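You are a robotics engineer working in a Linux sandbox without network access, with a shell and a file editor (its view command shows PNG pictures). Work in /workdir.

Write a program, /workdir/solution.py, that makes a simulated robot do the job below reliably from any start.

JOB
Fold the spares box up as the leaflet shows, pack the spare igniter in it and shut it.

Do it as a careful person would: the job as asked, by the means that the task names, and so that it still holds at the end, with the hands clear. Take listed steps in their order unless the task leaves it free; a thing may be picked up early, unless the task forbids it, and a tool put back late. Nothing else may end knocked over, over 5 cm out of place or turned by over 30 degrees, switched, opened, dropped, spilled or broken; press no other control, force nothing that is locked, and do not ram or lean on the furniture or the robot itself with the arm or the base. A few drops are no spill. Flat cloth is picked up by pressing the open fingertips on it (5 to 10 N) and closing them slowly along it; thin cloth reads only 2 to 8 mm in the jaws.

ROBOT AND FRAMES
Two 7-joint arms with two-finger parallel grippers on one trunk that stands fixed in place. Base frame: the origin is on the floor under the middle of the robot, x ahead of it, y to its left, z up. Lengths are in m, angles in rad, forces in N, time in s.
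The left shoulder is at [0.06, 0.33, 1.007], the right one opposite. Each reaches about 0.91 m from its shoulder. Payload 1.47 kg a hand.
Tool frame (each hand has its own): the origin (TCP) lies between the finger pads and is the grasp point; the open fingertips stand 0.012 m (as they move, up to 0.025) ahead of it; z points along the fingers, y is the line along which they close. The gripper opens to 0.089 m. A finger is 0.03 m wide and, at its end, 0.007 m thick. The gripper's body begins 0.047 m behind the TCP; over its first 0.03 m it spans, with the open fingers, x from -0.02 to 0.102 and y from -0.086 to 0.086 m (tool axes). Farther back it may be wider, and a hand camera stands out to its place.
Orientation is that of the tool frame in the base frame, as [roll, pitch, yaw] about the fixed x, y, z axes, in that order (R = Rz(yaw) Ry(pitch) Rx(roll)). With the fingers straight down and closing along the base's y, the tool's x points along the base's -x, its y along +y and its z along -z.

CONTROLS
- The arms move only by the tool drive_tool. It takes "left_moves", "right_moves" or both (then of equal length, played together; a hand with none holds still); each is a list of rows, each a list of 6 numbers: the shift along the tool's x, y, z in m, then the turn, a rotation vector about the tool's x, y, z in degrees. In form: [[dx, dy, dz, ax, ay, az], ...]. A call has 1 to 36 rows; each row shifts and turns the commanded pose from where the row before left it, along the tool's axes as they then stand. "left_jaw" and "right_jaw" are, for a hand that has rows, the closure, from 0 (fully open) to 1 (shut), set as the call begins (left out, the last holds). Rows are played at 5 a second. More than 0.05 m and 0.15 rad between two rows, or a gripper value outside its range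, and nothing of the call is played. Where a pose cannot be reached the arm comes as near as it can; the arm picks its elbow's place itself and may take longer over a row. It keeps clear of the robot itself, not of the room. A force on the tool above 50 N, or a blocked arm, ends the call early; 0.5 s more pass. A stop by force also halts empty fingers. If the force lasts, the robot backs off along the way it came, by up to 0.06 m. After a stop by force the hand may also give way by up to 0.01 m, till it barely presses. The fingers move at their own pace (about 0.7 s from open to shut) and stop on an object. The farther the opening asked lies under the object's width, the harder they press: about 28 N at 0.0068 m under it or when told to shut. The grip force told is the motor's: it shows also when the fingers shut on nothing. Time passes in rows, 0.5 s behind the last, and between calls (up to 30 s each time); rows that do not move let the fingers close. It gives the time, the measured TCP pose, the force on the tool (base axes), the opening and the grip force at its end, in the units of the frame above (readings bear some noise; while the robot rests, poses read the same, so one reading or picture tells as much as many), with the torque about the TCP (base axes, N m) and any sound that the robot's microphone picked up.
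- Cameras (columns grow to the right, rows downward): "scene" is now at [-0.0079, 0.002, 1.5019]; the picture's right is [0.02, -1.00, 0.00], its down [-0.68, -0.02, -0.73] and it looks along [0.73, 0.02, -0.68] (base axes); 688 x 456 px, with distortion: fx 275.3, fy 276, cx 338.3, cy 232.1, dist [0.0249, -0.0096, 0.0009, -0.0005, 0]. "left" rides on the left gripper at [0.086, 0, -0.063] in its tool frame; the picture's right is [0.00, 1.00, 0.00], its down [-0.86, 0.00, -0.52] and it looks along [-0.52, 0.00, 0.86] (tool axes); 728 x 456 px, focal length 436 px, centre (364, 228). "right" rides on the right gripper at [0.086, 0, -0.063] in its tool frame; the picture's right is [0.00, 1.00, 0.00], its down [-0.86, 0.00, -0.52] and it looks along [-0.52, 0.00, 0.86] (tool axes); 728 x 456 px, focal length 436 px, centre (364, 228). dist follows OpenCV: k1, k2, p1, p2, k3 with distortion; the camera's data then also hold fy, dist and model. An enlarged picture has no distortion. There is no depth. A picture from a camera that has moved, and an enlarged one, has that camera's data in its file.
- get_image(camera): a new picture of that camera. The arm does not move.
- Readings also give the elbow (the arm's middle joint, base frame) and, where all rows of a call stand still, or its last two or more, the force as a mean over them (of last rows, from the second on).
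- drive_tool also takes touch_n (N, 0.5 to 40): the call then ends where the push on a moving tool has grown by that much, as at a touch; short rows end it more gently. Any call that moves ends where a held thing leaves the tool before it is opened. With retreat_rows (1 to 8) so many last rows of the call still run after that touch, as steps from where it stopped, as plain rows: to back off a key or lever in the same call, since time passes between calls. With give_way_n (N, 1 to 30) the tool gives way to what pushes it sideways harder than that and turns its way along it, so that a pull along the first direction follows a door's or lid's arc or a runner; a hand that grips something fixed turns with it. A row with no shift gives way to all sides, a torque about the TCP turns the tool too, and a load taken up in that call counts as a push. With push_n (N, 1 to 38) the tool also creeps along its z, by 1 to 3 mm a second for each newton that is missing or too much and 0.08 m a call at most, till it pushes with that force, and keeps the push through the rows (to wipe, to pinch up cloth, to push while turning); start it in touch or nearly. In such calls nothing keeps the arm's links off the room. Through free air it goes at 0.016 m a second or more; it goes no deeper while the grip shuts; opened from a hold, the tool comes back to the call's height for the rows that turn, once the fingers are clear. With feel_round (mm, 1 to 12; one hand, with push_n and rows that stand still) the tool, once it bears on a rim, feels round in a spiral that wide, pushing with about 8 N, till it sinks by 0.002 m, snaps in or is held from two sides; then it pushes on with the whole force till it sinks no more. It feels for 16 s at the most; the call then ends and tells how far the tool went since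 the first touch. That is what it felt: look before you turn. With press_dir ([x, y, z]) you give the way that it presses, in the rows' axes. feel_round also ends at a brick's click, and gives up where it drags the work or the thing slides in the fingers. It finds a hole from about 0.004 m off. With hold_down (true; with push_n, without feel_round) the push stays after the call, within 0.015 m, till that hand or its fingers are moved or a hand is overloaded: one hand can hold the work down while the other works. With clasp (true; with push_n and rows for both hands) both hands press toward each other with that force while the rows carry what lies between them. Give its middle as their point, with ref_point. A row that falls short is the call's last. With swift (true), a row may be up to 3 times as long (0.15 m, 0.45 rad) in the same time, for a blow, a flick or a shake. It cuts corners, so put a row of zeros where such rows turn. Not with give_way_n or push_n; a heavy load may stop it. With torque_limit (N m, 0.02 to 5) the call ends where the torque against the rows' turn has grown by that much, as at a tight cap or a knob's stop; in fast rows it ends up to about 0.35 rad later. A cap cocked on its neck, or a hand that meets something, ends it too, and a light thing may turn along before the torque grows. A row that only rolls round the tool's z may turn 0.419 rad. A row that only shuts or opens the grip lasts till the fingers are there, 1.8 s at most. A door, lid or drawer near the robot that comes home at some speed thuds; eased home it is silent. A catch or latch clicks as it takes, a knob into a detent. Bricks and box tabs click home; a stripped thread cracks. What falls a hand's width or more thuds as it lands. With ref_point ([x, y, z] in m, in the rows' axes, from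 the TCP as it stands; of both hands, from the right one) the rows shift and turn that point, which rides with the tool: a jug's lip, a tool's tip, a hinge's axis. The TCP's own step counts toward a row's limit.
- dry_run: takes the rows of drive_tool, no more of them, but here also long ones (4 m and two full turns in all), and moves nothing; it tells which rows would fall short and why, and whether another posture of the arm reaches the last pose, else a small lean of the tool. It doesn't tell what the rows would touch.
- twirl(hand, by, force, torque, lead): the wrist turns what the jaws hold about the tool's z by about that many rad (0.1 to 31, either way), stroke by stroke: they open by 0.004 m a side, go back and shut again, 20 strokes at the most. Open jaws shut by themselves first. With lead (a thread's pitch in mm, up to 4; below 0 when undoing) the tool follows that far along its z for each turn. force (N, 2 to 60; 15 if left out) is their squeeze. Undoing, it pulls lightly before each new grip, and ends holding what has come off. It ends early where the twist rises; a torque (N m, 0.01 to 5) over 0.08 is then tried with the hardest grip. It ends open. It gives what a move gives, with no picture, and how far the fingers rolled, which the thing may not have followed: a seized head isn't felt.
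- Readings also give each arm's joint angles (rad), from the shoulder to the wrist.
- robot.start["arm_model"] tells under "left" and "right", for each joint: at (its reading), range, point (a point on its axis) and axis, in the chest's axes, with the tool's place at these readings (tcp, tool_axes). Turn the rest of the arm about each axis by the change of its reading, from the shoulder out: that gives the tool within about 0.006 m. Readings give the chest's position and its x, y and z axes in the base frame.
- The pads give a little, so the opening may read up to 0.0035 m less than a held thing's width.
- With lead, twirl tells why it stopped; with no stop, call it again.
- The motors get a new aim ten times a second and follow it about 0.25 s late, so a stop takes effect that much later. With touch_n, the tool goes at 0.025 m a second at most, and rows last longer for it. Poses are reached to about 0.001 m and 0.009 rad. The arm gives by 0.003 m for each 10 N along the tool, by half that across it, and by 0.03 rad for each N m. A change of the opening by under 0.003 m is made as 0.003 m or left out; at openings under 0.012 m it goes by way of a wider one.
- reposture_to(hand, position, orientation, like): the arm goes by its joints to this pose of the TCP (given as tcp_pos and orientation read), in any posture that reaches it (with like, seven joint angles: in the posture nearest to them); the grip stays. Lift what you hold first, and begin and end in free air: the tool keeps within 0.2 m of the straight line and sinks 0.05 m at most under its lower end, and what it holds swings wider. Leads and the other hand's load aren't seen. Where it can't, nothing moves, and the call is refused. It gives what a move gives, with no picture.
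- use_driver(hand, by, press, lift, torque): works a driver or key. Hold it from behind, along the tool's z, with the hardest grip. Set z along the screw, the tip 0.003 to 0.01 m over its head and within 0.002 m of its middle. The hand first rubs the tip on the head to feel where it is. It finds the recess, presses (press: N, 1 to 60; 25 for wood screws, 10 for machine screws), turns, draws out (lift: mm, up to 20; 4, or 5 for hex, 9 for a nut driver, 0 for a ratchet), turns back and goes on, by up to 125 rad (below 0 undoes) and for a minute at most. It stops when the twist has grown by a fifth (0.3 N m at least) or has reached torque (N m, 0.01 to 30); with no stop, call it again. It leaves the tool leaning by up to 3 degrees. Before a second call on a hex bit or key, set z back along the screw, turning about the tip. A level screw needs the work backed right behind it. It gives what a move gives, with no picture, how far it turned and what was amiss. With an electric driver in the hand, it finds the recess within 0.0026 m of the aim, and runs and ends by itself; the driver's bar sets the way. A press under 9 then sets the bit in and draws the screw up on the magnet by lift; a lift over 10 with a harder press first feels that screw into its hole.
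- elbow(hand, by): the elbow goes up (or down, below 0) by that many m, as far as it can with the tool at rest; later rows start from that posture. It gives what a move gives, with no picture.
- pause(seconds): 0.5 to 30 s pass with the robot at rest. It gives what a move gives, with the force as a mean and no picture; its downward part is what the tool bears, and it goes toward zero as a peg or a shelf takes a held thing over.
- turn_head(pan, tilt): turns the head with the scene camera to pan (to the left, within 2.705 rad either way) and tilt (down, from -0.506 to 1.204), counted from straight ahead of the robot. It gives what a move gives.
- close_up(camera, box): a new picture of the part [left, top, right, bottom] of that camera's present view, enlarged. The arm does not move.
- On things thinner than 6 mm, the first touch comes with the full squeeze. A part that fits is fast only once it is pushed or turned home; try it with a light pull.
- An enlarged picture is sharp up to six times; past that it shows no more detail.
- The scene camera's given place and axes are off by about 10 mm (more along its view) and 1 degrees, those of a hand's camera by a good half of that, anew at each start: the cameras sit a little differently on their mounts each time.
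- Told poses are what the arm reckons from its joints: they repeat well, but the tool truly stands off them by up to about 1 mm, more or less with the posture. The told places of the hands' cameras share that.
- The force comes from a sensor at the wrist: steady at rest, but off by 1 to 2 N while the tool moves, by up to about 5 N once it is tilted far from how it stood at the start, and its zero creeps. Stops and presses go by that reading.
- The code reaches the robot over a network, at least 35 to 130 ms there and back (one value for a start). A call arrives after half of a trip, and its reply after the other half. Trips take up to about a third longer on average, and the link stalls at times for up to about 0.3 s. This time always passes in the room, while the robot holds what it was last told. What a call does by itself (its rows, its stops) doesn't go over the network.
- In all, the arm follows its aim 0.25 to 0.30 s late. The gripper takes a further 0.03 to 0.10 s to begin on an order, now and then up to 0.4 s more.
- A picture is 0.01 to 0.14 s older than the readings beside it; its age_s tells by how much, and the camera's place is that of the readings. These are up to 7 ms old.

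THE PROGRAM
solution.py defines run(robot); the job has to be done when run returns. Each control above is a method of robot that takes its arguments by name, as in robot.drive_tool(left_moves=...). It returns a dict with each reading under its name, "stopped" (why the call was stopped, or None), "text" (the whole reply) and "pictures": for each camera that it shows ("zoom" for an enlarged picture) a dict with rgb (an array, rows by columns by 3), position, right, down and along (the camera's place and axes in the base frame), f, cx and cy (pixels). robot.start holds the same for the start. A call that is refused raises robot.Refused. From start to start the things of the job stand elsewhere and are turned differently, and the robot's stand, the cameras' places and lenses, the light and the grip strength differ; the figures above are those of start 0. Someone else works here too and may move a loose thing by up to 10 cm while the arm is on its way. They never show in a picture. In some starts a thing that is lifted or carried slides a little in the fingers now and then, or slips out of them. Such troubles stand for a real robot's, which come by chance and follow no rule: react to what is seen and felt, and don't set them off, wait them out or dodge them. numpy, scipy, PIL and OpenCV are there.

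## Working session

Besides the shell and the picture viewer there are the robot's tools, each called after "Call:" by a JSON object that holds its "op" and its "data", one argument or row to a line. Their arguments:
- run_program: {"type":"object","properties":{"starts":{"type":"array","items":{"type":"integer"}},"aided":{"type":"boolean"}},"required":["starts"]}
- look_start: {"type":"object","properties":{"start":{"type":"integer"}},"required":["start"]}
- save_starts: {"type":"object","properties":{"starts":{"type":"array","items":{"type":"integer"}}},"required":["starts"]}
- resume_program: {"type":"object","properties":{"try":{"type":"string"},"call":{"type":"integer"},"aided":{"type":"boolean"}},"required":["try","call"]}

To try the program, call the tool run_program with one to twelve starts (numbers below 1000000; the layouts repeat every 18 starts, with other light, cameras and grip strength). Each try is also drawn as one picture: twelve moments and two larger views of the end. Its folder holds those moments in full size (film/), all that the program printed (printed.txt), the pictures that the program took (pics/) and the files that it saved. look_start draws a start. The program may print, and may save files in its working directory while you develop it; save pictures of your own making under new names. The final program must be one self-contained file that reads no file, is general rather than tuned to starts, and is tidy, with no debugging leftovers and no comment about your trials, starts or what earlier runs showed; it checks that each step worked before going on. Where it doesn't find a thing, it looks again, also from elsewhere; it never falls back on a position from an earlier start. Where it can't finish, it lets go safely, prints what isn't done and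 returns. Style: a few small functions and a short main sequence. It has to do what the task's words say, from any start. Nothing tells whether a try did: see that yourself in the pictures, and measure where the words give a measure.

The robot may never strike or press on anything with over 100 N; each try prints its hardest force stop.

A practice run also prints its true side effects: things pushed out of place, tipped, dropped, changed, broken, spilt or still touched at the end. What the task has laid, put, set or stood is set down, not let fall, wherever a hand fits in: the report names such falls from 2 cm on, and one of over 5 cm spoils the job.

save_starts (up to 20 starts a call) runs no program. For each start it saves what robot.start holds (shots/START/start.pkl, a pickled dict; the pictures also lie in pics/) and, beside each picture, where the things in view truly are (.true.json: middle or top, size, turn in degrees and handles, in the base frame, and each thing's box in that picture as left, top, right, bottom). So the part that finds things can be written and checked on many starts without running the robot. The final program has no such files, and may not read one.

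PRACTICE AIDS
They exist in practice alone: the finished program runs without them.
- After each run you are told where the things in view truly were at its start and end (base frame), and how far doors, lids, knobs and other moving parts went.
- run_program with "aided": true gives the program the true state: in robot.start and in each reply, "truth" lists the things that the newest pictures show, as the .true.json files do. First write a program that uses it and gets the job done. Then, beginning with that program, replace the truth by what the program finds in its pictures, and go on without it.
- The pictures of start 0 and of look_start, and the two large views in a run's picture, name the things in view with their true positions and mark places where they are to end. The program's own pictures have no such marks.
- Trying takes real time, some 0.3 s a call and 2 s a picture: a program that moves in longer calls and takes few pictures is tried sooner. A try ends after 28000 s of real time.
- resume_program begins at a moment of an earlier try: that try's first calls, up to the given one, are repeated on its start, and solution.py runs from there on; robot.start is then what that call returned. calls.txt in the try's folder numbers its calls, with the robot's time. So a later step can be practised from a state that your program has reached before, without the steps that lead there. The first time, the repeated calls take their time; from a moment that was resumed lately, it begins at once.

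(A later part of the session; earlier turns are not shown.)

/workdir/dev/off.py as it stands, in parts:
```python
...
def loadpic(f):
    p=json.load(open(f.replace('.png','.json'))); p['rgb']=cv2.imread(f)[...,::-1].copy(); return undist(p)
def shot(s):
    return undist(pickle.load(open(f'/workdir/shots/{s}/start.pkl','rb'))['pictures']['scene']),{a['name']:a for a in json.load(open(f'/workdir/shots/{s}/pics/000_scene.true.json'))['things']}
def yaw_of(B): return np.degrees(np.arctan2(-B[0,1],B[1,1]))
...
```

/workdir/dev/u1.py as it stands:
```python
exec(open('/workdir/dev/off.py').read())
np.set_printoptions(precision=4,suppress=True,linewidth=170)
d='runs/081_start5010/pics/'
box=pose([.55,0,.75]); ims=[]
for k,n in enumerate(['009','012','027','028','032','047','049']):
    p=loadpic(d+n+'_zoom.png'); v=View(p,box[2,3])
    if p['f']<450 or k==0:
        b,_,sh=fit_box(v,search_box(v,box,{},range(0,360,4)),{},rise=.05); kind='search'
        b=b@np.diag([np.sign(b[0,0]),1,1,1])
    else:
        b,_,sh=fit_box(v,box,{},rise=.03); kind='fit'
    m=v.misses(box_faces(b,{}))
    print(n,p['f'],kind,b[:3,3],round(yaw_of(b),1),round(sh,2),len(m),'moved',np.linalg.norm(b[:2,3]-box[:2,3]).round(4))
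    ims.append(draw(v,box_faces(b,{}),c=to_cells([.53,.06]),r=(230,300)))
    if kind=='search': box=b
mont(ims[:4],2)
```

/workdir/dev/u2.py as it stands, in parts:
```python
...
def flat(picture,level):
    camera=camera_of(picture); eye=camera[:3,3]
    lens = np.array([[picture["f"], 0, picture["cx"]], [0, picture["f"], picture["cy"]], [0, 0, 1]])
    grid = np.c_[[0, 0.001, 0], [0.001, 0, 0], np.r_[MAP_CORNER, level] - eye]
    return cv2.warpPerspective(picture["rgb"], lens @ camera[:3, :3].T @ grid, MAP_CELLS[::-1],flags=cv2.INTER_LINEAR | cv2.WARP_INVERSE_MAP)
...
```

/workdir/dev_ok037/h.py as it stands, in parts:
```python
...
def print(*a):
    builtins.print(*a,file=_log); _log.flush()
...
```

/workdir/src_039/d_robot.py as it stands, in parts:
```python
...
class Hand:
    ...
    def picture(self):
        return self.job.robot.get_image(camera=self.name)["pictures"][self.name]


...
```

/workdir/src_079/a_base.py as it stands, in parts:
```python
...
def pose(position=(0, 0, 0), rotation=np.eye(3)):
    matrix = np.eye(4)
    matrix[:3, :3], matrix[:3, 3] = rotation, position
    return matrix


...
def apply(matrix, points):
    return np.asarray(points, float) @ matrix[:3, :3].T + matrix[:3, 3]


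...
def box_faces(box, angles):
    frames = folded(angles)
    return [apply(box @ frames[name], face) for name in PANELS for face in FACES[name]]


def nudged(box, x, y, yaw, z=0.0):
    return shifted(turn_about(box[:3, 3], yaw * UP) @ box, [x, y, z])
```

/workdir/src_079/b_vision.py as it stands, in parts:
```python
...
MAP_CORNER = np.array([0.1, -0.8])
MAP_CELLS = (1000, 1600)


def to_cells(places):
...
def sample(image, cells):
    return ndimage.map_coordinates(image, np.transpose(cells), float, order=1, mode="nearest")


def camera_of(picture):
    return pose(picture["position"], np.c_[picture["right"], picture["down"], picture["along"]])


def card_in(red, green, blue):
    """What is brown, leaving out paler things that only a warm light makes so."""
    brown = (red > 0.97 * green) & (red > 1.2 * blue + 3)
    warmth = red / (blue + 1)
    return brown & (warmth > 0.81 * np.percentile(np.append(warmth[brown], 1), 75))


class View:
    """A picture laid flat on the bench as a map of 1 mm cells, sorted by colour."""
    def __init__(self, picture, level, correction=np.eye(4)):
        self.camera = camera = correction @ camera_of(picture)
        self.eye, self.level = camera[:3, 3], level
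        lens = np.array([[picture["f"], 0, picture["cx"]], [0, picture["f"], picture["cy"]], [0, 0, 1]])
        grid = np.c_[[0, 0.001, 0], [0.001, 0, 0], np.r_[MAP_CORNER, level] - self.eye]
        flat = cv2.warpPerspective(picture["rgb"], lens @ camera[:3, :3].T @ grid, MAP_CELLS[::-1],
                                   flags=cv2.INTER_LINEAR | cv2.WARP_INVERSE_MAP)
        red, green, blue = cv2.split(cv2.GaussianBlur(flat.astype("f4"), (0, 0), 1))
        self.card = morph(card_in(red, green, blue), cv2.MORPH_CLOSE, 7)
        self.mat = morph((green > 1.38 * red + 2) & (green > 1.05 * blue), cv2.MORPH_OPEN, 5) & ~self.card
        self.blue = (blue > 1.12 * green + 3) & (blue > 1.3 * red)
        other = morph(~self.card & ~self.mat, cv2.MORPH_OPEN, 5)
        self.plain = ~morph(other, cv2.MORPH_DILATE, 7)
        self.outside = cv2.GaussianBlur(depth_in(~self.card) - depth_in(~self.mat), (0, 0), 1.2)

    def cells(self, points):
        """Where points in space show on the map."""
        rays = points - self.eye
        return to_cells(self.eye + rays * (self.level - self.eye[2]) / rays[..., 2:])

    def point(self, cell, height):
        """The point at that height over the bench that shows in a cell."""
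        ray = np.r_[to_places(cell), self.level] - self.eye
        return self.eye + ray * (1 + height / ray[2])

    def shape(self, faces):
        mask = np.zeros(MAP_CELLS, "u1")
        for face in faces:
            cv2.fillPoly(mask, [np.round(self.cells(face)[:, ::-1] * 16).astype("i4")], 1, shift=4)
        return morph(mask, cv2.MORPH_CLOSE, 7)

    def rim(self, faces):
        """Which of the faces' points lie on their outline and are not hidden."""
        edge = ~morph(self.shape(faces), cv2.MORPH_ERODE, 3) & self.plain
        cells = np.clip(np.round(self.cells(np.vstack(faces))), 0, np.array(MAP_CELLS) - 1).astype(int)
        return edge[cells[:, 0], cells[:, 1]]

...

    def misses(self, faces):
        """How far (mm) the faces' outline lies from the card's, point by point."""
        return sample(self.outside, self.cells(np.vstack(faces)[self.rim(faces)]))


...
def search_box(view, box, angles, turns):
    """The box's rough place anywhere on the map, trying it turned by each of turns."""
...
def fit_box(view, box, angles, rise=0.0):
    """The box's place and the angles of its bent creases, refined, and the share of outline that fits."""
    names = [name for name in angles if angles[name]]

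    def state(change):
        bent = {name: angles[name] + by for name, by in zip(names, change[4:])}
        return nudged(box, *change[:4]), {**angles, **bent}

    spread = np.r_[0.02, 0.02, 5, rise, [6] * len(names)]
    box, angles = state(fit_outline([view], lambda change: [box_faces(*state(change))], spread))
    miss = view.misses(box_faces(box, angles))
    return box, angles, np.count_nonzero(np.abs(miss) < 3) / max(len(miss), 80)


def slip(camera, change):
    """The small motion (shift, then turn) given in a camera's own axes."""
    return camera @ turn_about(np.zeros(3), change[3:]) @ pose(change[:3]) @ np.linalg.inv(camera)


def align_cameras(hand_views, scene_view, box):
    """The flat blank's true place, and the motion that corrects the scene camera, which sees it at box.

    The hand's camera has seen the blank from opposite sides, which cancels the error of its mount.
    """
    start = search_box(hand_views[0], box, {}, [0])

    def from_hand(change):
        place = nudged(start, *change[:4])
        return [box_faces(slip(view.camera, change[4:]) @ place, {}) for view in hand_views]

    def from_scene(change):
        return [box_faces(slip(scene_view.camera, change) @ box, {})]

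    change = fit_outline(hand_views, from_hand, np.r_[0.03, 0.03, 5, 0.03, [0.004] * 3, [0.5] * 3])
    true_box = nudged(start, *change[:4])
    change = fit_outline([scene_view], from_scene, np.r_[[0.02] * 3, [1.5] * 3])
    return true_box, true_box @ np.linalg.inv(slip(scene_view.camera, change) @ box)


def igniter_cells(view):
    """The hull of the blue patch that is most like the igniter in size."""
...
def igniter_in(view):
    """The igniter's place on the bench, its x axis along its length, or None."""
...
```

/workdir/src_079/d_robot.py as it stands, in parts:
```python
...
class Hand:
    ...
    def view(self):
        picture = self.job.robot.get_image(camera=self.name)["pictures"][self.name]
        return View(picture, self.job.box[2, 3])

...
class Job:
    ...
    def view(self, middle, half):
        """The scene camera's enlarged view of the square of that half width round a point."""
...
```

```bash
cd /workdir && cat > dev/u3.py <<'E'
exec(open('/workdir/dev/off.py').read())
import os
np.set_printoptions(precision=2,suppress=True,linewidth=170)
def at(p,X):
    r=apply(np.linalg.inv(camera_of(p)),X); uv=p['f']*r[:,:2]/r[:,2:]+[p['cx'],p['cy']]
    ok=(uv>2).all(1)&(uv<np.array(p['rgb'].shape[1::-1])-3).all(1); uv=uv[ok].astype(int)
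    return cv2.blur(p['rgb'].astype('f4'),(3,3))[uv[:,1],uv[:,0]]
rows=[]
for s in sorted(map(int,os.listdir('shots'))):
    p,T=shot(s)
    if 'spares box' not in T: continue
    B=nudged(pose(T['spares box']['centre']),0,0,T['spares box']['yaw'])
    c=np.median(at(p,apply(B,np.mgrid[-.07:.07:.01,-.1:.2:.01,:1].reshape(3,-1).T)),0)
    ring=at(p,np.mgrid[.4:.7:.01,-.3:.4:.01,:1].reshape(3,-1).T+[0,0,.74]); k=ring[:,1]/ring[:,0]
    m=np.median(ring[k>np.percentile(k,65)],0)
    rows.append((s,c,m))
pickle.dump(rows,open('dev/cols.pkl','wb'))
C=np.array([r[1] for r in rows]); M=np.array([r[2] for r in rows])
def ch(X): return np.c_[X[:,0]/X[:,1],X[:,2]/X[:,1]]
for n,X in(('card',ch(C)),('mat',ch(M)),('card/mat',ch(C/M))): print(n,'R/G',np.percentile(X[:,0],[0,2,10,50,90,98,100]),'B/G',np.percentile(X[:,1],[0,2,10,50,90,98,100]))
print('G card',np.percentile(C[:,1],[0,10,50,90,100]),'mat',np.percentile(M[:,1],[0,10,50,90,100]))
for i in np.r_[np.argsort(ch(C)[:,0])[:6],np.argsort(ch(C)[:,0])[-4:]]: print(rows[i][0],C[i].round(),M[i].round(),ch(C)[i],ch(M)[i],ch(C/M)[i])
E
python3 dev/u3.py
```

```text
card R/G [0.91 1.09 1.12 1.16 1.21 1.26 1.3 ] B/G [0.67 0.68 0.71 0.74 0.77 0.79 0.83]
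mat R/G [0.4  0.47 0.49 0.52 0.56 0.57 0.6 ] B/G [0.72 0.74 0.76 0.8  0.83 0.85 0.9 ]
card/mat R/G [2.1  2.11 2.16 2.24 2.34 2.4  2.41] B/G [0.91 0.92 0.92 0.93 0.94 0.94 0.95]
G card [ 71.89  81.46 101.94 132.48 152.22] mat [ 67.67  80.63 102.39 126.46 149.78]
5010 [108. 119.  99.] [ 47. 116. 104.] [0.91 0.83] [0.4 0.9] [2.26 0.93]
2009 [96. 90. 67.] [39. 81. 65.] [1.07 0.74] [0.47 0.8 ] [2.25 0.92]
3012 [166. 152. 113.] [ 74. 150. 120.] [1.09 0.75] [0.5 0.8] [2.2  0.93]
2045 [114. 104.  81.] [46. 93. 78.] [1.09 0.78] [0.49 0.84] [2.21 0.93]
2007 [88. 80. 59.] [41. 82. 65.] [1.1  0.74] [0.5  0.79] [2.21 0.93]
2022 [148. 134. 103.] [ 65. 130. 107.] [1.11 0.77] [0.5  0.82] [2.22 0.94]
2004 [121.  96.  64.] [52. 93. 67.] [1.26 0.67] [0.56 0.72] [2.23 0.93]
2049 [159. 126.  91.] [ 62. 103.  81.] [1.26 0.72] [0.6  0.79] [2.11 0.92]
2008 [149. 118.  84.] [ 66. 119.  90.] [1.26 0.71] [0.56 0.76] [2.26 0.94]
3003 [116.  89.  60.] [47. 80. 58.] [1.3  0.67] [0.59 0.73] [2.21 0.92]
```

Call:
{"op": "save_starts", "data": {
  "starts": [3019,3020,3021,3022,3023,3024,3025,3026,3027,3028,3029,3030,3031,3032,3033,3034,3035,3036,3037,3038]
}}

```text
shots/3019: start.pkl, pics/000_scene.true.json, pics/000_right.true.json, pics/000_left.true.json
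shots/3020: start.pkl, pics/000_scene.true.json, pics/000_right.true.json, pics/000_left.true.json
shots/3021: start.pkl, pics/000_scene.true.json, pics/000_right.true.json, pics/000_left.true.json
shots/3022: start.pkl, pics/000_scene.true.json, pics/000_right.true.json, pics/000_left.true.json
shots/3023: start.pkl, pics/000_scene.true.json, pics/000_right.true.json, pics/000_left.true.json
shots/3024: start.pkl, pics/000_scene.true.json, pics/000_right.true.json, pics/000_left.true.json
shots/3025: start.pkl, pics/000_scene.true.json, pics/000_right.true.json, pics/000_left.true.json
shots/3026: start.pkl, pics/000_scene.true.json, pics/000_right.true.json, pics/000_left.true.json
shots/3027: start.pkl, pics/000_scene.true.json, pics/000_right.true.json, pics/000_left.true.json
shots/3028: start.pkl, pics/000_scene.true.json, pics/000_right.true.json, pics/000_left.true.json
shots/3029: start.pkl, pics/000_scene.true.json, pics/000_right.true.json, pics/000_left.true.json
shots/3030: start.pkl, pics/000_scene.true.json, pics/000_right.true.json, pics/000_left.true.json
shots/3031: start.pkl, pics/000_scene.true.json, pics/000_right.true.json, pics/000_left.true.json
shots/3032: start.pkl, pics/000_scene.true.json, pics/000_right.true.json, pics/000_left.true.json
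shots/3033: start.pkl, pics/000_scene.true.json, pics/000_right.true.json, pics/000_left.true.json
shots/3034: start.pkl, pics/000_scene.true.json, pics/000_right.true.json, pics/000_left.true.json
shots/3035: start.pkl, pics/000_scene.true.json, pics/000_right.true.json, pics/000_left.true.json
shots/3036: start.pkl, pics/000_scene.true.json, pics/000_right.true.json, pics/000_left.true.json
shots/3037: start.pkl, pics/000_scene.true.json, pics/000_right.true.json, pics/000_left.true.json
shots/3038: start.pkl, pics/000_scene.true.json, pics/000_right.true.json, pics/000_left.true.json
```

Call:
{"op": "save_starts", "data": {
  "starts": [3039,3040,3041,3042,3043,3044,3045,3046,3047,3048,3049,3050,3051,3052,3053,3054,3055,3056,3057,3058]
}}

```text
shots/3039: start.pkl, pics/000_scene.true.json, pics/000_right.true.json, pics/000_left.true.json
shots/3040: start.pkl, pics/000_scene.true.json, pics/000_right.true.json, pics/000_left.true.json
shots/3041: start.pkl, pics/000_scene.true.json, pics/000_right.true.json, pics/000_left.true.json
shots/3042: start.pkl, pics/000_scene.true.json, pics/000_right.true.json, pics/000_left.true.json
shots/3043: start.pkl, pics/000_scene.true.json, pics/000_right.true.json, pics/000_left.true.json
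shots/3044: start.pkl, pics/000_scene.true.json, pics/000_right.true.json, pics/000_left.true.json
shots/3045: start.pkl, pics/000_scene.true.json, pics/000_right.true.json, pics/000_left.true.json
shots/3046: start.pkl, pics/000_scene.true.json, pics/000_right.true.json, pics/000_left.true.json
shots/3047: start.pkl, pics/000_scene.true.json, pics/000_right.true.json, pics/000_left.true.json
shots/3048: start.pkl, pics/000_scene.true.json, pics/000_right.true.json, pics/000_left.true.json
shots/3049: start.pkl, pics/000_scene.true.json, pics/000_right.true.json, pics/000_left.true.json
shots/3050: start.pkl, pics/000_scene.true.json, pics/000_right.true.json, pics/000_left.true.json
shots/3051: start.pkl, pics/000_scene.true.json, pics/000_right.true.json, pics/000_left.true.json
shots/3052: start.pkl, pics/000_scene.true.json, pics/000_right.true.json, pics/000_left.true.json
shots/3053: start.pkl, pics/000_scene.true.json, pics/000_right.true.json, pics/000_left.true.json
shots/3054: start.pkl, pics/000_scene.true.json, pics/000_right.true.json, pics/000_left.true.json
shots/3055: start.pkl, pics/000_scene.true.json, pics/000_right.true.json, pics/000_left.true.json
shots/3056: start.pkl, pics/000_scene.true.json, pics/000_right.true.json, pics/000_left.true.json
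shots/3057: start.pkl, pics/000_scene.true.json, pics/000_right.true.json, pics/000_left.true.json
shots/3058: start.pkl, pics/000_scene.true.json, pics/000_right.true.json, pics/000_left.true.json
```

Call:
{"op": "save_starts", "data": {
  "starts": [3059,3060,3061,3062,3063,3064,3065,3066,3067,3068,3069,3070,3071,3072,3073,3074,3075,3076,3077,3078]
}}

```text
shots/3059: start.pkl, pics/000_scene.true.json, pics/000_right.true.json, pics/000_left.true.json
shots/3060: start.pkl, pics/000_scene.true.json, pics/000_right.true.json, pics/000_left.true.json
shots/3061: start.pkl, pics/000_scene.true.json, pics/000_right.true.json, pics/000_left.true.json
shots/3062: start.pkl, pics/000_scene.true.json, pics/000_right.true.json, pics/000_left.true.json
shots/3063: start.pkl, pics/000_scene.true.json, pics/000_right.true.json, pics/000_left.true.json
shots/3064: start.pkl, pics/000_scene.true.json, pics/000_right.true.json, pics/000_left.true.json
shots/3065: start.pkl, pics/000_scene.true.json, pics/000_right.true.json, pics/000_left.true.json
shots/3066: start.pkl, pics/000_scene.true.json, pics/000_right.true.json, pics/000_left.true.json
shots/3067: start.pkl, pics/000_scene.true.json, pics/000_right.true.json, pics/000_left.true.json
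shots/3068: start.pkl, pics/000_scene.true.json, pics/000_right.true.json, pics/000_left.true.json
shots/3069: start.pkl, pics/000_scene.true.json, pics/000_right.true.json, pics/000_left.true.json
shots/3070: start.pkl, pics/000_scene.true.json, pics/000_right.true.json, pics/000_left.true.json
shots/3071: start.pkl, pics/000_scene.true.json, pics/000_right.true.json, pics/000_left.true.json
shots/3072: start.pkl, pics/000_scene.true.json, pics/000_right.true.json, pics/000_left.true.json
shots/3073: start.pkl, pics/000_scene.true.json, pics/000_right.true.json, pics/000_left.true.json
shots/3074: start.pkl, pics/000_scene.true.json, pics/000_right.true.json, pics/000_left.true.json
shots/3075: start.pkl, pics/000_scene.true.json, pics/000_right.true.json, pics/000_left.true.json
shots/3076: start.pkl, pics/000_scene.true.json, pics/000_right.true.json, pics/000_left.true.json
shots/3077: start.pkl, pics/000_scene.true.json, pics/000_right.true.json, pics/000_left.true.json
shots/3078: start.pkl, pics/000_scene.true.json, pics/000_right.true.json, pics/000_left.true.json
```

Call:
{"op": "save_starts", "data": {
  "starts": [3079,3080,3081,3082,3083,3084,3085,3086,3087,3088,3089,3090,3091,3092,3093,3094,3095,3096,3097,3098]
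}}

```text
shots/3079: start.pkl, pics/000_scene.true.json, pics/000_right.true.json, pics/000_left.true.json
shots/3080: start.pkl, pics/000_scene.true.json, pics/000_right.true.json, pics/000_left.true.json
shots/3081: start.pkl, pics/000_scene.true.json, pics/000_right.true.json, pics/000_left.true.json
shots/3082: start.pkl, pics/000_scene.true.json, pics/000_right.true.json, pics/000_left.true.json
shots/3083: start.pkl, pics/000_scene.true.json, pics/000_right.true.json, pics/000_left.true.json
shots/3084: start.pkl, pics/000_scene.true.json, pics/000_right.true.json, pics/000_left.true.json
shots/3085: start.pkl, pics/000_scene.true.json, pics/000_right.true.json, pics/000_left.true.json
shots/3086: start.pkl, pics/000_scene.true.json, pics/000_right.true.json, pics/000_left.true.json
shots/3087: start.pkl, pics/000_scene.true.json, pics/000_right.true.json, pics/000_left.true.json
shots/3088: start.pkl, pics/000_scene.true.json, pics/000_right.true.json, pics/000_left.true.json
shots/3089: start.pkl, pics/000_scene.true.json, pics/000_right.true.json, pics/000_left.true.json
shots/3090: start.pkl, pics/000_scene.true.json, pics/000_right.true.json, pics/000_left.true.json
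shots/3091: start.pkl, pics/000_scene.true.json, pics/000_right.true.json, pics/000_left.true.json
shots/3092: start.pkl, pics/000_scene.true.json, pics/000_right.true.json, pics/000_left.true.json
shots/3093: start.pkl, pics/000_scene.true.json, pics/000_right.true.json, pics/000_left.true.json
shots/3094: start.pkl, pics/000_scene.true.json, pics/000_right.true.json, pics/000_left.true.json
shots/3095: start.pkl, pics/000_scene.true.json, pics/000_right.true.json, pics/000_left.true.json
shots/3096: start.pkl, pics/000_scene.true.json, pics/000_right.true.json, pics/000_left.true.json
shots/3097: start.pkl, pics/000_scene.true.json, pics/000_right.true.json, pics/000_left.true.json
shots/3098: start.pkl, pics/000_scene.true.json, pics/000_right.true.json, pics/000_left.true.json
```

```bash
cd /workdir && python3 dev/u3.py; cat > dev/u4.py <<'E'
exec(open('/workdir/dev/off.py').read())
import os
np.set_printoptions(precision=2,suppress=True,linewidth=200)
def mode(rgb):
    px=cv2.resize(rgb,None,fx=.125,fy=.125,interpolation=cv2.INTER_AREA).reshape(-1,3).astype(float)+1
    g=(px[:,1]>1.35*px[:,0])&(px[:,1]>0.9*px[:,2])&(px[:,1]>25)
    if g.sum()<5: return np.zeros(2),0
    return np.median(px[g][:,[0,2]]/px[g][:,1:2],axis=0),g.mean()
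for d in sorted(glob.glob('runs/08[01]_*')):
    out={}
    for f in sorted(glob.glob(d+'/pics/*.png')):
        k=f.split('_')[-1][:-4]
        if k not in('zoom','left','right','scene') or '000_' in f.split('/')[-1]: continue
        m,s=mode(cv2.imread(f)[...,::-1]); out.setdefault(k,[]).append(np.r_[m,s])
    print(d[-4:],' | '.join('%s %s-%s'%(k[0],np.min(v,0),np.max(v,0)) for k,v in sorted(out.items()) if k!='scene'))
E
python3 dev/u4.py
```

```text
card R/G [0.91 1.09 1.11 1.16 1.21 1.25 1.3 ] B/G [0.67 0.69 0.71 0.74 0.77 0.79 0.83]
mat R/G [0.4  0.47 0.48 0.52 0.55 0.57 0.6 ] B/G [0.72 0.74 0.76 0.79 0.83 0.84 0.9 ]
card/mat R/G [2.06 2.1  2.15 2.24 2.34 2.4  2.47] B/G [0.9  0.91 0.92 0.93 0.94 0.95 0.95]
G card [ 68.    81.82 101.94 127.07 155.22] mat [ 66.44  80.52 101.28 123.37 149.78]
5010 [108. 119.  99.] [ 47. 116. 104.] [0.91 0.83] [0.4 0.9] [2.26 0.93]
2009 [96. 90. 67.] [39. 81. 65.] [1.07 0.74] [0.47 0.8 ] [2.25 0.92]
3050 [124. 115.  89.] [ 53. 107.  89.] [1.08 0.77] [0.49 0.83] [2.2  0.93]
3012 [166. 152. 113.] [ 74. 150. 120.] [1.09 0.75] [0.5 0.8] [2.2  0.93]
2045 [114. 104.  81.] [46. 93. 78.] [1.09 0.78] [0.49 0.84] [2.21 0.93]
3047 [127. 116.  95.] [ 60. 122. 107.] [1.1  0.82] [0.5  0.88] [2.21 0.94]
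2004 [121.  96.  64.] [52. 93. 67.] [1.26 0.67] [0.56 0.72] [2.23 0.93]
2049 [159. 126.  91.] [ 62. 103.  81.] [1.26 0.72] [0.6  0.79] [2.11 0.92]
2008 [149. 118.  84.] [ 66. 119.  90.] [1.26 0.71] [0.56 0.76] [2.26 0.94]
3003 [116.  89.  60.] [47. 80. 58.] [1.3  0.67] [0.59 0.73] [2.21 0.92]
5000 l [0.48 0.82 0.29]-[0.5  0.82 0.35] | r [0.52 0.8  0.64]-[0.52 0.8  0.72] | z [0.54 0.8  0.23]-[0.56 0.81 0.71]
5001 l [0.5  0.81 0.28]-[0.52 0.81 0.37] | r [0.53 0.8  0.75]-[0.54 0.8  0.81] | z [0.51 0.81 0.21]-[0.55 0.82 0.79]
5002 l [0.51 0.77 0.29]-[0.58 0.79 0.76] | r [0.52 0.78 0.74]-[0.52 0.78 0.74] | z [0.56 0.79 0.19]-[0.58 0.8  0.72]
5003 l [0.5  0.82 0.25]-[0.52 0.83 0.3 ] | r [0.47 0.82 0.61]-[0.47 0.82 0.8 ] | z [0.56 0.78 0.22]-[0.58 0.8  0.74]
5004 l [0.51 0.79 0.26]-[0.53 0.79 0.32] | r [0.51 0.82 0.61]-[0.51 0.82 0.75] | z [0.52 0.79 0.19]-[0.54 0.8  0.74]
5005 l [0.53 0.78 0.29]-[0.54 0.79 0.37] | r [0.52 0.77 0.79]-[0.52 0.78 0.8 ] | z [0.55 0.8  0.17]-[0.57 0.81 0.82]
5006 l [0.49 0.78 0.26]-[0.51 0.79 0.36] | r [0.49 0.79 0.79]-[0.5  0.79 0.8 ] | z [0.54 0.78 0.22]-[0.57 0.78 0.64]
5007 l [0.51 0.75 0.31]-[0.53 0.76 0.8 ] | r [0.53 0.76 0.79]-[0.53 0.76 0.79] | z [0.51 0.78 0.22]-[0.54 0.8  0.81]
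5008 l [0.52 0.79 0.26]-[0.54 0.79 0.31] | r [0.49 0.85 0.59]-[0.49 0.85 0.76] | z [0.53 0.8  0.23]-[0.57 0.81 0.68]
5009 l [0.52 0.82 0.26]-[0.53 0.82 0.32] | r [0.5  0.78 0.72]-[0.5  0.78 0.73] | z [0.52 0.8  0.23]-[0.54 0.81 0.81]
5010 l [0.51 0.78 0.28]-[0.54 0.79 0.45] | z [0.43 0.91 0.66]-[0.61 0.96 0.77]
5011 l [0.52 0.74 0.24]-[0.52 0.74 0.29] | r [0.53 0.77 0.6 ]-[0.54 0.78 0.82] | z [0.53 0.77 0.22]-[0.55 0.77 0.74]
5012 l [0.53 0.8  0.29]-[0.54 0.8  0.31] | r [0.54 0.79 0.77]-[0.54 0.79 0.79] | z [0.54 0.8  0.2 ]-[0.57 0.81 0.71]
5013 l [0.51 0.76 0.49]-[0.52 0.77 0.72] | r [0.53 0.77 0.23]-[0.58 0.8  0.78] | z [0.56 0.78 0.22]-[0.59 0.8  0.7 ]
5014 l [0.51 0.73 0.28]-[0.54 0.75 0.74] | z [0.51 0.74 0.14]-[0.53 0.76 0.56]
5015 l [0.52 0.77 0.15]-[0.55 0.78 0.78] | r [0.54 0.78 0.76]-[0.54 0.78 0.76] | z [0.53 0.77 0.12]-[0.57 0.79 0.92]
5016 l [0.52 0.79 0.27]-[0.53 0.79 0.32] | r [0.52 0.81 0.73]-[0.52 0.81 0.76] | z [0.52 0.82 0.21]-[0.54 0.83 0.74]
5017 l [0.58 0.75 0.22]-[0.59 0.76 0.28] | r [0.54 0.73 0.76]-[0.55 0.74 0.78] | z [0.58 0.78 0.22]-[0.61 0.8  0.78]
```

```bash
cd /workdir && python3 - <<'E'
import re
def sub(f,a,b):
    s=open(f).read(); assert s.count(a)==1,(f,a,s.count(a)); open(f,'w').write(s.replace(a,b))
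sub('src/b_vision.py','MAP_CELLS = (1000, 1600)\n','MAP_CELLS = (1000, 1600)\nMAT_TINT = np.array([0.53, 1, 0.79])        # red, green and blue of the bench mat in plain light\n')
sub('src/b_vision.py','def card_in(','''def balanced(rgb):
    """A picture without its colour cast, judged by the mat: the greenest of the large things in it."""
    pixels = cv2.resize(rgb, None, fx=0.125, fy=0.125, interpolation=cv2.INTER_AREA).reshape(-1, 3) + 0.5
    greenness = np.log(pixels + 0.1 * pixels.mean()) @ [-1, 2, -1]
    mat = pixels[greenness > np.percentile(greenness, 96) - 0.2]
    return (rgb * MAT_TINT / np.median(mat / mat[:, 1:2], axis=0)).astype("f4")


def card_in(''')
sub('src/b_vision.py','''        flat = cv2.warpPerspective(picture["rgb"], lens @ camera[:3, :3].T @ grid, MAP_CELLS[::-1],
                                   flags=cv2.INTER_LINEAR | cv2.WARP_INVERSE_MAP)
        red, green, blue = cv2.split(cv2.GaussianBlur(flat.astype("f4"), (0, 0), 1))''','''        flat = cv2.warpPerspective(balanced(picture["rgb"]), lens @ camera[:3, :3].T @ grid, MAP_CELLS[::-1],
                                   flags=cv2.INTER_LINEAR | cv2.WARP_INVERSE_MAP)
        red, green, blue = cv2.split(cv2.GaussianBlur(flat, (0, 0), 1))''')
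E
cat > dev/u5.py <<'E'
exec(open('/workdir/dev/off.py').read())
np.set_printoptions(precision=3,suppress=True,linewidth=200)
# spread of the estimated gain within one camera of one try
worst=[]
for d in sorted(glob.glob('runs/07[7-9]_*')+glob.glob('runs/08[01]_*')):
    out={}
    for f in sorted(glob.glob(d+'/pics/*.png')):
        k=f.split('_')[-1][:-4]
        if k not in('zoom','left','right') or '000_' in f.split('/')[-1]: continue
        im=cv2.imread(f)[...,::-1]; g=balanced(im).mean((0,1))/im.mean((0,1)); out.setdefault(k,[]).append((g[[0,2]],f))
    for k,v in out.items():
        G=np.array([a for a,_ in v]); e=np.abs(G/np.median(G,0)-1).max(1)
        worst.append((e.max(),v[e.argmax()][1],np.median(G,0)))
worst.sort(key=lambda w:-w[0])
for w in worst[:6]: print(round(w[0],3),w[1],w[2])
print(len(worst),np.percentile([w[0] for w in worst],[50,90]),'gain median',np.median([w[2] for w in worst],0),np.min([w[2] for w in worst],0),np.max([w[2] for w in worst],0))
E
python3 dev/u5.py; python3 dev/u1.py
```

```text
0.113 runs/080_start5002/pics/395_left.png [0.939 1.003]
0.088 runs/077_start2020/pics/403_right.png [1.017 0.983]
0.06 runs/081_start5013/pics/017_right.png [0.982 1.021]
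0.056 runs/078_start2025/pics/037_right.png [1.019 0.957]
0.051 runs/079_start2039/pics/436_zoom.png [0.949 1.002]
0.049 runs/081_start5012/pics/050_zoom.png [0.951 0.985]
121 [0.021 0.044] gain median [1.002 1.   ] [0.885 0.884] [1.297 1.095]
009 519.7 search [0.5232 0.0016 0.737 ] -22.3 0.77 226 moved 0.0268
012 519.7 fit [0.5235 0.0015 0.7367] -22.3 0.74 230 moved 0.0002
027 960.3 fit [0.5231 0.0016 0.7364] -22.4 0.84 234 moved 0.0002
028 523.1 fit [0.5234 0.0017 0.7367] -22.3 0.76 224 moved 0.0002
032 523.1 fit [0.5234 0.0017 0.7368] -22.3 0.78 223 moved 0.0001
047 960.3 fit [0.523  0.0015 0.7364] -22.4 0.83 234 moved 0.0003
049 523.1 fit [0.5234 0.0017 0.7368] -22.3 0.77 227 moved 0.0002
```

View /workdir/pics/t.png

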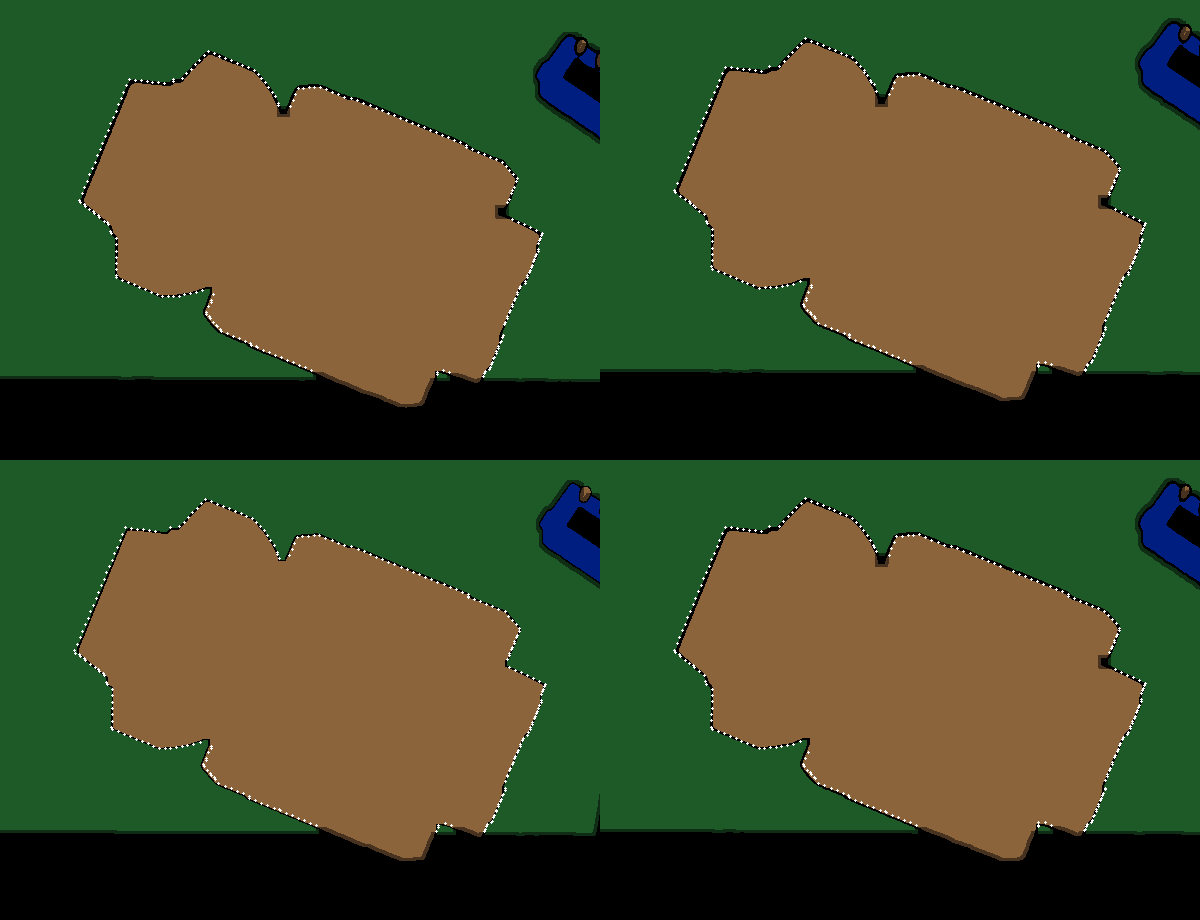

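```bash
cd /workdir && cat > dev/u6.py <<'E'
exec(open('/workdir/dev/off.py').read())
import os
np.set_printoptions(precision=2,suppress=True,linewidth=200)
rng=np.random.default_rng(int(sys.argv[2]) if len(sys.argv)>2 else 0); MODE=sys.argv[1]
def spoil(p,k):
    if MODE=='plain': return p
    g,s,n=k; im=p['rgb']*g
    if s>0.05: im=cv2.GaussianBlur(im,(0,0),s)
    return dict(p,rgb=np.clip(im+rng.normal(0,n,im.shape),0,255).astype('u1'))
def kind(): return np.exp(rng.uniform(-.3,.3,3)*[1,.5,1]+rng.uniform(-.7,.3)),rng.uniform(0,1.3),rng.uniform(0,4)
for d in sorted(glob.glob('runs/08[01]_*')):
    fs=sorted(glob.glob(d+'/pics/*.png'))[3:]; z=[f for f in fs if 'zoom' in f]; h=[f for f in fs if 'left' in f or 'right' in f][-999:]
    if '5010' in d: h=h[1:4]; z=[z[0],z[2]]
    ks,kh=kind(),kind()
    T={a['name']:a for a in json.load(open('shots/5010/pics/000_scene.true.json'))['things']}
    v=View(spoil(loadpic(z[0]),ks),.75); b,_,s0=fit_box(v,search_box(v,pose([.55,0,.75]),{},range(0,360,4)),{},rise=.05); b=b@np.diag([np.sign(b[0,0]),1,1,1])
    hv=[View(spoil(loadpic(f),kh),b[2,3]) for f in h[:3]]; sv=View(spoil(loadpic(z[1]),ks),b[2,3])
    b2,_,s1=fit_box(sv,b,{},rise=.03)
    out=align_cameras(hv,sv,b2); tb,corr=out[:2]
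    v2=View(spoil(loadpic(z[1]),ks),tb[2,3],corr); b3,_,s2=fit_box(v2,tb,{})
    ig=igniter_in(View(spoil(loadpic(z[0]),ks),tb[2,3],corr))
    print(d[-4:],'share %.2f %.2f -> %.2f'%(s0,s1,s2),(tb[:3,3]*1000).round(1),'%.1f'%yaw_of(tb),'resid',((b3-tb)[:2,3]*1000).round(1),*[np.round(o,2) for o in out[2:]],None if ig is None else (ig[:2,3]*1000).round(),flush=True)
E
python3 - <<'E'
def sub(f,a,b):
    s=open(f).read(); assert s.count(a)==1,(f,a,s.count(a)); open(f,'w').write(s.replace(a,b))
f='/workdir/src/b_vision.py'
sub(f,'''    def misses(self, faces):
        """How far (mm) the faces' outline lies from the card's, point by point."""
        return sample(self.outside, self.cells(np.vstack(faces)[self.rim(faces)]))
''','''    def share(self, faces):
        """How much of the faces' visible outline lies on the card's."""
        miss = sample(self.outside, self.cells(np.vstack(faces)[self.rim(faces)]))
        return np.count_nonzero(np.abs(miss) < 3) / max(len(miss), 80)
''')
sub(f,'''    miss = view.misses(box_faces(box, angles))
    return box, angles, np.count_nonzero(np.abs(miss) < 3) / max(len(miss), 80)
''','''    return box, angles, view.share(box_faces(box, angles))
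''')
sub(f,'''    true_box = nudged(start, *change[:4])
''','''    true_box = nudged(start, *change[:4])
    share = np.array([view.share(faces) for view, faces in zip(hand_views, from_hand(change))])
''')
sub(f,'''slip(scene_view.camera, change) @ box)


def ig''','''slip(scene_view.camera, change) @ box), share


def ig''')
E
(python3 dev/u6.py plain > /tmp/a.txt &  python3 dev/u6.py bad > /tmp/b.txt; wait); cat /tmp/a.txt; echo; cat /tmp/b.txt
```

```text
5000 share 0.73 0.83 -> 0.97 [647.4  86.  744.4] -12.2 resid [0. 0.] [0.99 0.98 0.97] [ 550. -134.]
5001 share 0.86 0.87 -> 0.98 [393.7   2.3 736.7] -40.5 resid [-0.   0.1] [0.93 0.96 0.98] [ 505. -188.]
5002 share 0.91 0.95 -> 0.97 [542.2 135.  747.2] 160.2 resid [ 0. -0.] [0.95 0.96 0.94] [ 655. -197.]
5003 share 0.93 0.98 -> 0.98 [492.1 188.8 740.4] -14.0 resid [0. 0.] [0.93 1.   0.93] [ 577. -121.]
5004 share 0.71 0.75 -> 0.96 [572.3 168.1 736.8] 27.4 resid [-0.  0.] [0.94 0.97 0.94] [ 669. -118.]
5005 share 0.92 0.96 -> 0.98 [527.4 178.5 729.2] 46.7 resid [ 0. -0.] [0.99 0.97 0.95] [ 686. -119.]
5006 share 0.94 0.97 -> 0.98 [428.6  -7.1 748. ] -55.1 resid [-0.  0.] [0.95 0.94 0.92] [ 446. -240.]
5007 share 0.92 0.95 -> 0.96 [476.9 165.4 732.8] -163.8 resid [-0.  0.] [0.95 0.98 0.95] [ 662. -305.]
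5008 share 0.84 0.89 -> 0.94 [535.2 275.5 742.1] -20.7 resid [0. 0.] [0.96 0.95 0.97] [543. -69.]
5009 share 0.82 0.82 -> 0.96 [611.1 179.6 734.4] 39.4 resid [-0. -0.] [0.96 0.98 0.96] [659. -80.]
5010 share 0.77 0.84 -> 0.97 [508.5  23.9 743.9] -22.3 resid [0. 0.] [1.   0.99 0.98] [ 650. -214.]
5011 share 0.86 0.94 -> 0.97 [624.6 213.5 744.8] -1.2 resid [-0. -0.] [0.97 0.92 0.97] [643. -97.]
5012 share 0.92 0.94 -> 0.96 [561.7 110.2 742.1] 13.7 resid [-0.  0.] [0.98 0.98 0.98] [ 521. -232.]
5013 share 0.92 0.93 -> 0.94 [552.1 -72.2 735.4] 172.6 resid [0. 0.] [0.92 0.96 1.  ] [ 784. -291.]
5014 share 0.91 0.92 -> 0.94 [595.8 235.2 742.5] -177.2 resid [-0.   0.1] [0.94 0.96 0.91] [487. -65.]
5015 share 0.95 0.94 -> 0.94 [450.1 186.1 732.3] 170.6 resid [-0.  0.] [0.95 0.97 0.99] [ 649. -224.]
5016 share 0.87 0.91 -> 0.95 [566.7 254.6 733.6] -14.9 resid [0.  0.1] [0.96 0.96 0.96] [703. -14.]
5017 share 0.80 0.83 -> 0.95 [585.   11.9 749.4] 33.8 resid [0. 0.] [0.97 0.97 0.95] [ 669. -258.]

5000 share 0.72 0.76 -> 0.94 [647.3  86.  744.6] -12.2 resid [-0.  -0.1] [0.96 0.94 0.97] [ 550. -133.]
5001 share 0.87 0.87 -> 0.97 [393.7   2.4 736.8] -40.5 resid [-0.  0.] [0.93 0.96 0.98] [ 505. -188.]
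5002 share 0.90 0.94 -> 0.96 [542.2 135.1 747.2] 160.2 resid [-0. -0.] [0.94 0.96 0.92] [ 655. -197.]
5003 share 0.91 0.95 -> 0.97 [492.  188.7 740.5] -14.0 resid [-0. -0.] [0.93 0.99 0.93] [ 577. -121.]
5004 share 0.72 0.73 -> 0.96 [572.3 168.1 737. ] 27.4 resid [ 0. -0.] [0.94 0.97 0.93] [ 669. -118.]
5005 share 0.91 0.96 -> 0.96 [527.5 178.4 729.1] 46.7 resid [ 0. -0.] [0.98 0.95 0.93] [ 687. -119.]
5006 share 0.96 0.97 -> 0.98 [428.6  -7.1 748.3] -55.1 resid [0. 0.] [0.94 0.93 0.9 ] [ 446. -239.]
5007 share 0.93 0.94 -> 0.95 [476.9 165.5 733. ] -163.8 resid [-0.  0.] [0.94 0.97 0.93] [ 662. -305.]
5008 share 0.85 0.86 -> 0.93 [535.2 275.5 741.9] -20.8 resid [ 0. -0.] [0.97 0.94 0.97] [542. -69.]
5009 share 0.84 0.80 -> 0.95 [611.1 179.5 734.6] 39.4 resid [-0.  0.] [0.95 0.93 0.94] [659. -80.]
5010 share 0.77 0.82 -> 0.96 [508.6  23.9 744.2] -22.3 resid [-0.  0.] [0.98 0.96 0.97] [ 650. -214.]
5011 share 0.94 0.87 -> 0.95 [624.5 213.5 745.2] -1.2 resid [ 0. -0.] [0.97 0.9  0.97] [643. -97.]
5012 share 0.91 0.94 -> 0.96 [561.6 110.2 742.4] 13.6 resid [-0.  -0.1] [0.97 0.96 0.97] [ 521. -232.]
5013 share 0.90 0.92 -> 0.92 [552.2 -72.2 735.4] 172.5 resid [0.  0.1] [0.92 0.95 0.99] [ 784. -292.]
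5014 share 0.89 0.93 -> 0.95 [595.8 235.3 742.5] -177.2 resid [-0.  0.] [0.94 0.96 0.9 ] [488. -65.]
5015 share 0.95 0.94 -> 0.95 [450.1 186.1 732.3] 170.6 resid [-0.  0.] [0.93 0.96 0.97] [ 649. -224.]
5016 share 0.90 0.87 -> 0.93 [566.7 254.5 733.8] -15.0 resid [-0. -0.] [0.93 0.96 0.96] [702. -15.]
5017 share 0.84 0.77 -> 0.96 [585.1  11.8 749.4] 33.8 resid [-0.   0.1] [0.99 0.98 0.95] [ 669. -258.]
```

```bash
cd /workdir && cat > dev/u7.py <<'E'
exec(open('/workdir/dev/off.py').read())
np.set_printoptions(precision=2,suppress=True,linewidth=200)
rng=np.random.default_rng(int(sys.argv[1]))
def sh(v,b,t):
    F=box_faces(b,{}); m=sample(v.outside,v.cells(np.vstack(F)[v.rim(F)])); return np.count_nonzero(abs(m)<t)/max(len(m),80)
for d in sorted(glob.glob('runs/08[01]_*'))[int(sys.argv[1])%2::2]:
    fs=sorted(glob.glob(d+'/pics/*.png'))[3:]; z=[f for f in fs if 'zoom' in f]; h=[f for f in fs if 'left' in f or 'right' in f]
    if '5010' in d: h=h[1:4]; z=[z[0],z[2]]
    e=rng.normal(0,1,6)*[.012,.012,.02,1.3,1.3,1.3]; eh=rng.normal(0,1,6)*[.006,.006,.01,.7,.7,.7]
    def P(f,e):
        p=loadpic(f); c=camera_of(p); c=slip(c,e)@c; return dict(p,position=c[:3,3],right=c[:3,0],down=c[:3,1],along=c[:3,2])
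    v=View(P(z[0],e),.75); b,_,s0=fit_box(v,search_box(v,pose([.55,0,.75]),{},range(0,360,4)),{},rise=.05); b=b@np.diag([np.sign(b[0,0]),1,1,1])
    flip=fit_box(v,search_box(v,b,{},[180]),{},rise=.05)[0]
    hv=[View(P(f,eh),b[2,3]) for f in h[:3]]; sv=View(P(z[1],e),b[2,3])
    b2,_,s1=fit_box(sv,b,{},rise=.03)
    tb,corr,hs=align_cameras(hv,sv,b2)
    v2=View(P(z[1],e),tb[2,3],corr); b3,_,s2=fit_box(v2,tb,{})
    print(d[-4:],e[3:].round(1),'sh3 %.2f %.2f sh6 %.2f %.2f flip %.2f %.2f -> %.2f'%(s0,s1,sh(v,b,6),sh(sv,b2,6),sh(v,flip,3),sh(v,flip,6),s2),(tb[:3,3]*1000).round(1),'%.1f'%yaw_of(tb),hs,'mv %.1f'%(1000*np.linalg.norm((b2-b)[:2,3])),flush=True)
E
(python3 dev/u7.py 0 > /tmp/a.txt &  python3 dev/u7.py 1 > /tmp/b.txt; wait); sort /tmp/a.txt /tmp/b.txt
```

```text
5000 [ 0.1 -0.7  0.5] sh3 0.68 0.74 sh6 0.95 0.99 flip 0.19 0.34 -> 0.97 [647.4  86.  753.1] -12.2 [0.97 0.96 0.97] mv 0.8
5001 [-1.7  1.2  0.6] sh3 0.78 0.79 sh6 0.96 0.97 flip 0.28 0.41 -> 0.95 [393.6   2.3 734.8] -40.6 [0.92 0.96 0.96] mv 0.1
5002 [-1.  -0.7 -0.4] sh3 0.79 0.80 sh6 0.86 0.88 flip 0.24 0.51 -> 0.97 [542.2 135.  750.9] 160.2 [0.94 0.95 0.95] mv 0.6
5003 [ 0.8  0.1 -0.4] sh3 0.85 0.92 sh6 0.97 1.00 flip 0.24 0.42 -> 0.97 [492.1 188.6 740. ] -14.0 [0.95 0.99 0.95] mv 0.2
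5004 [-1.2 -0.6  0.3] sh3 0.90 0.94 sh6 1.00 1.00 flip 0.25 0.48 -> 0.96 [572.3 168.2 737.2] 27.5 [0.94 0.97 0.94] mv 0.2
5005 [-0.5  0.3  0.3] sh3 0.95 0.97 sh6 1.00 1.00 flip 0.26 0.42 -> 0.98 [527.3 178.5 729.5] 46.7 [1.   0.97 0.96] mv 0.2
5006 [ 1.9 -1.6  2. ] sh3 0.62 0.62 sh6 0.72 0.73 flip 0.31 0.44 -> 0.98 [428.6  -7.  748.5] -55.2 [0.95 0.95 0.93] mv 0.4
5007 [ 0.1 -1.6 -0.9] sh3 0.84 0.87 sh6 1.00 1.00 flip 0.24 0.42 -> 0.95 [476.9 165.5 731.2] -163.8 [0.96 0.98 0.94] mv 0.5
5008 [-1.6 -0.   0.9] sh3 0.89 0.88 sh6 0.99 0.99 flip 0.24 0.49 -> 0.94 [535.1 275.6 738.9] -20.7 [0.96 0.94 0.96] mv 1.0
5009 [-1.1  1.  -0.7] sh3 0.77 0.78 sh6 0.83 0.83 flip 0.30 0.48 -> 0.97 [611.1 179.4 722.7] 39.4 [0.95 0.94 0.93] mv 1.4
5010 [-0.6  0.4 -0.3] sh3 0.75 0.79 sh6 0.97 0.97 flip 0.24 0.41 -> 0.95 [508.5  23.9 742.5] -22.3 [0.96 0.97 0.97] mv 0.0
5011 [-1.4  0.3 -0.6] sh3 0.77 0.83 sh6 0.98 0.99 flip 0.28 0.41 -> 0.96 [624.7 213.6 760.7] -1.2 [0.96 0.91 0.95] mv 0.3
5012 [-1.7 -0.9  1.2] sh3 0.72 0.74 sh6 0.97 0.96 flip 0.28 0.48 -> 0.96 [561.7 110.3 745.7] 13.7 [0.97 0.95 0.97] mv 0.2
5013 [ 1.2 -0.4 -1.9] sh3 0.72 0.76 sh6 0.91 0.94 flip 0.22 0.43 -> 0.96 [552.2 -72.1 727.4] 172.6 [0.94 0.96 1.  ] mv 0.5
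5014 [ 1.7 -1.   2.2] sh3 0.50 0.54 sh6 0.73 0.76 flip 0.25 0.43 -> 0.93 [595.8 235.1 751.3] -177.2 [0.94 0.97 0.91] mv 1.0
5015 [-0.   0.6  0.6] sh3 0.95 0.94 sh6 1.00 1.00 flip 0.26 0.46 -> 0.94 [450.1 186.1 733.4] 170.7 [0.94 0.96 0.99] mv 0.3
5016 [-1.8  0.7  1.3] sh3 0.73 0.76 sh6 0.94 0.95 flip 0.27 0.46 -> 0.94 [566.6 254.4 723.1] -15.0 [0.96 0.97 0.95] mv 0.7
5017 [ 0.4 -0.8  1.1] sh3 0.96 0.97 sh6 1.00 1.00 flip 0.29 0.43 -> 0.97 [585.1  12.1 741.4] 33.9 [0.99 0.98 0.96] mv 1.0
```

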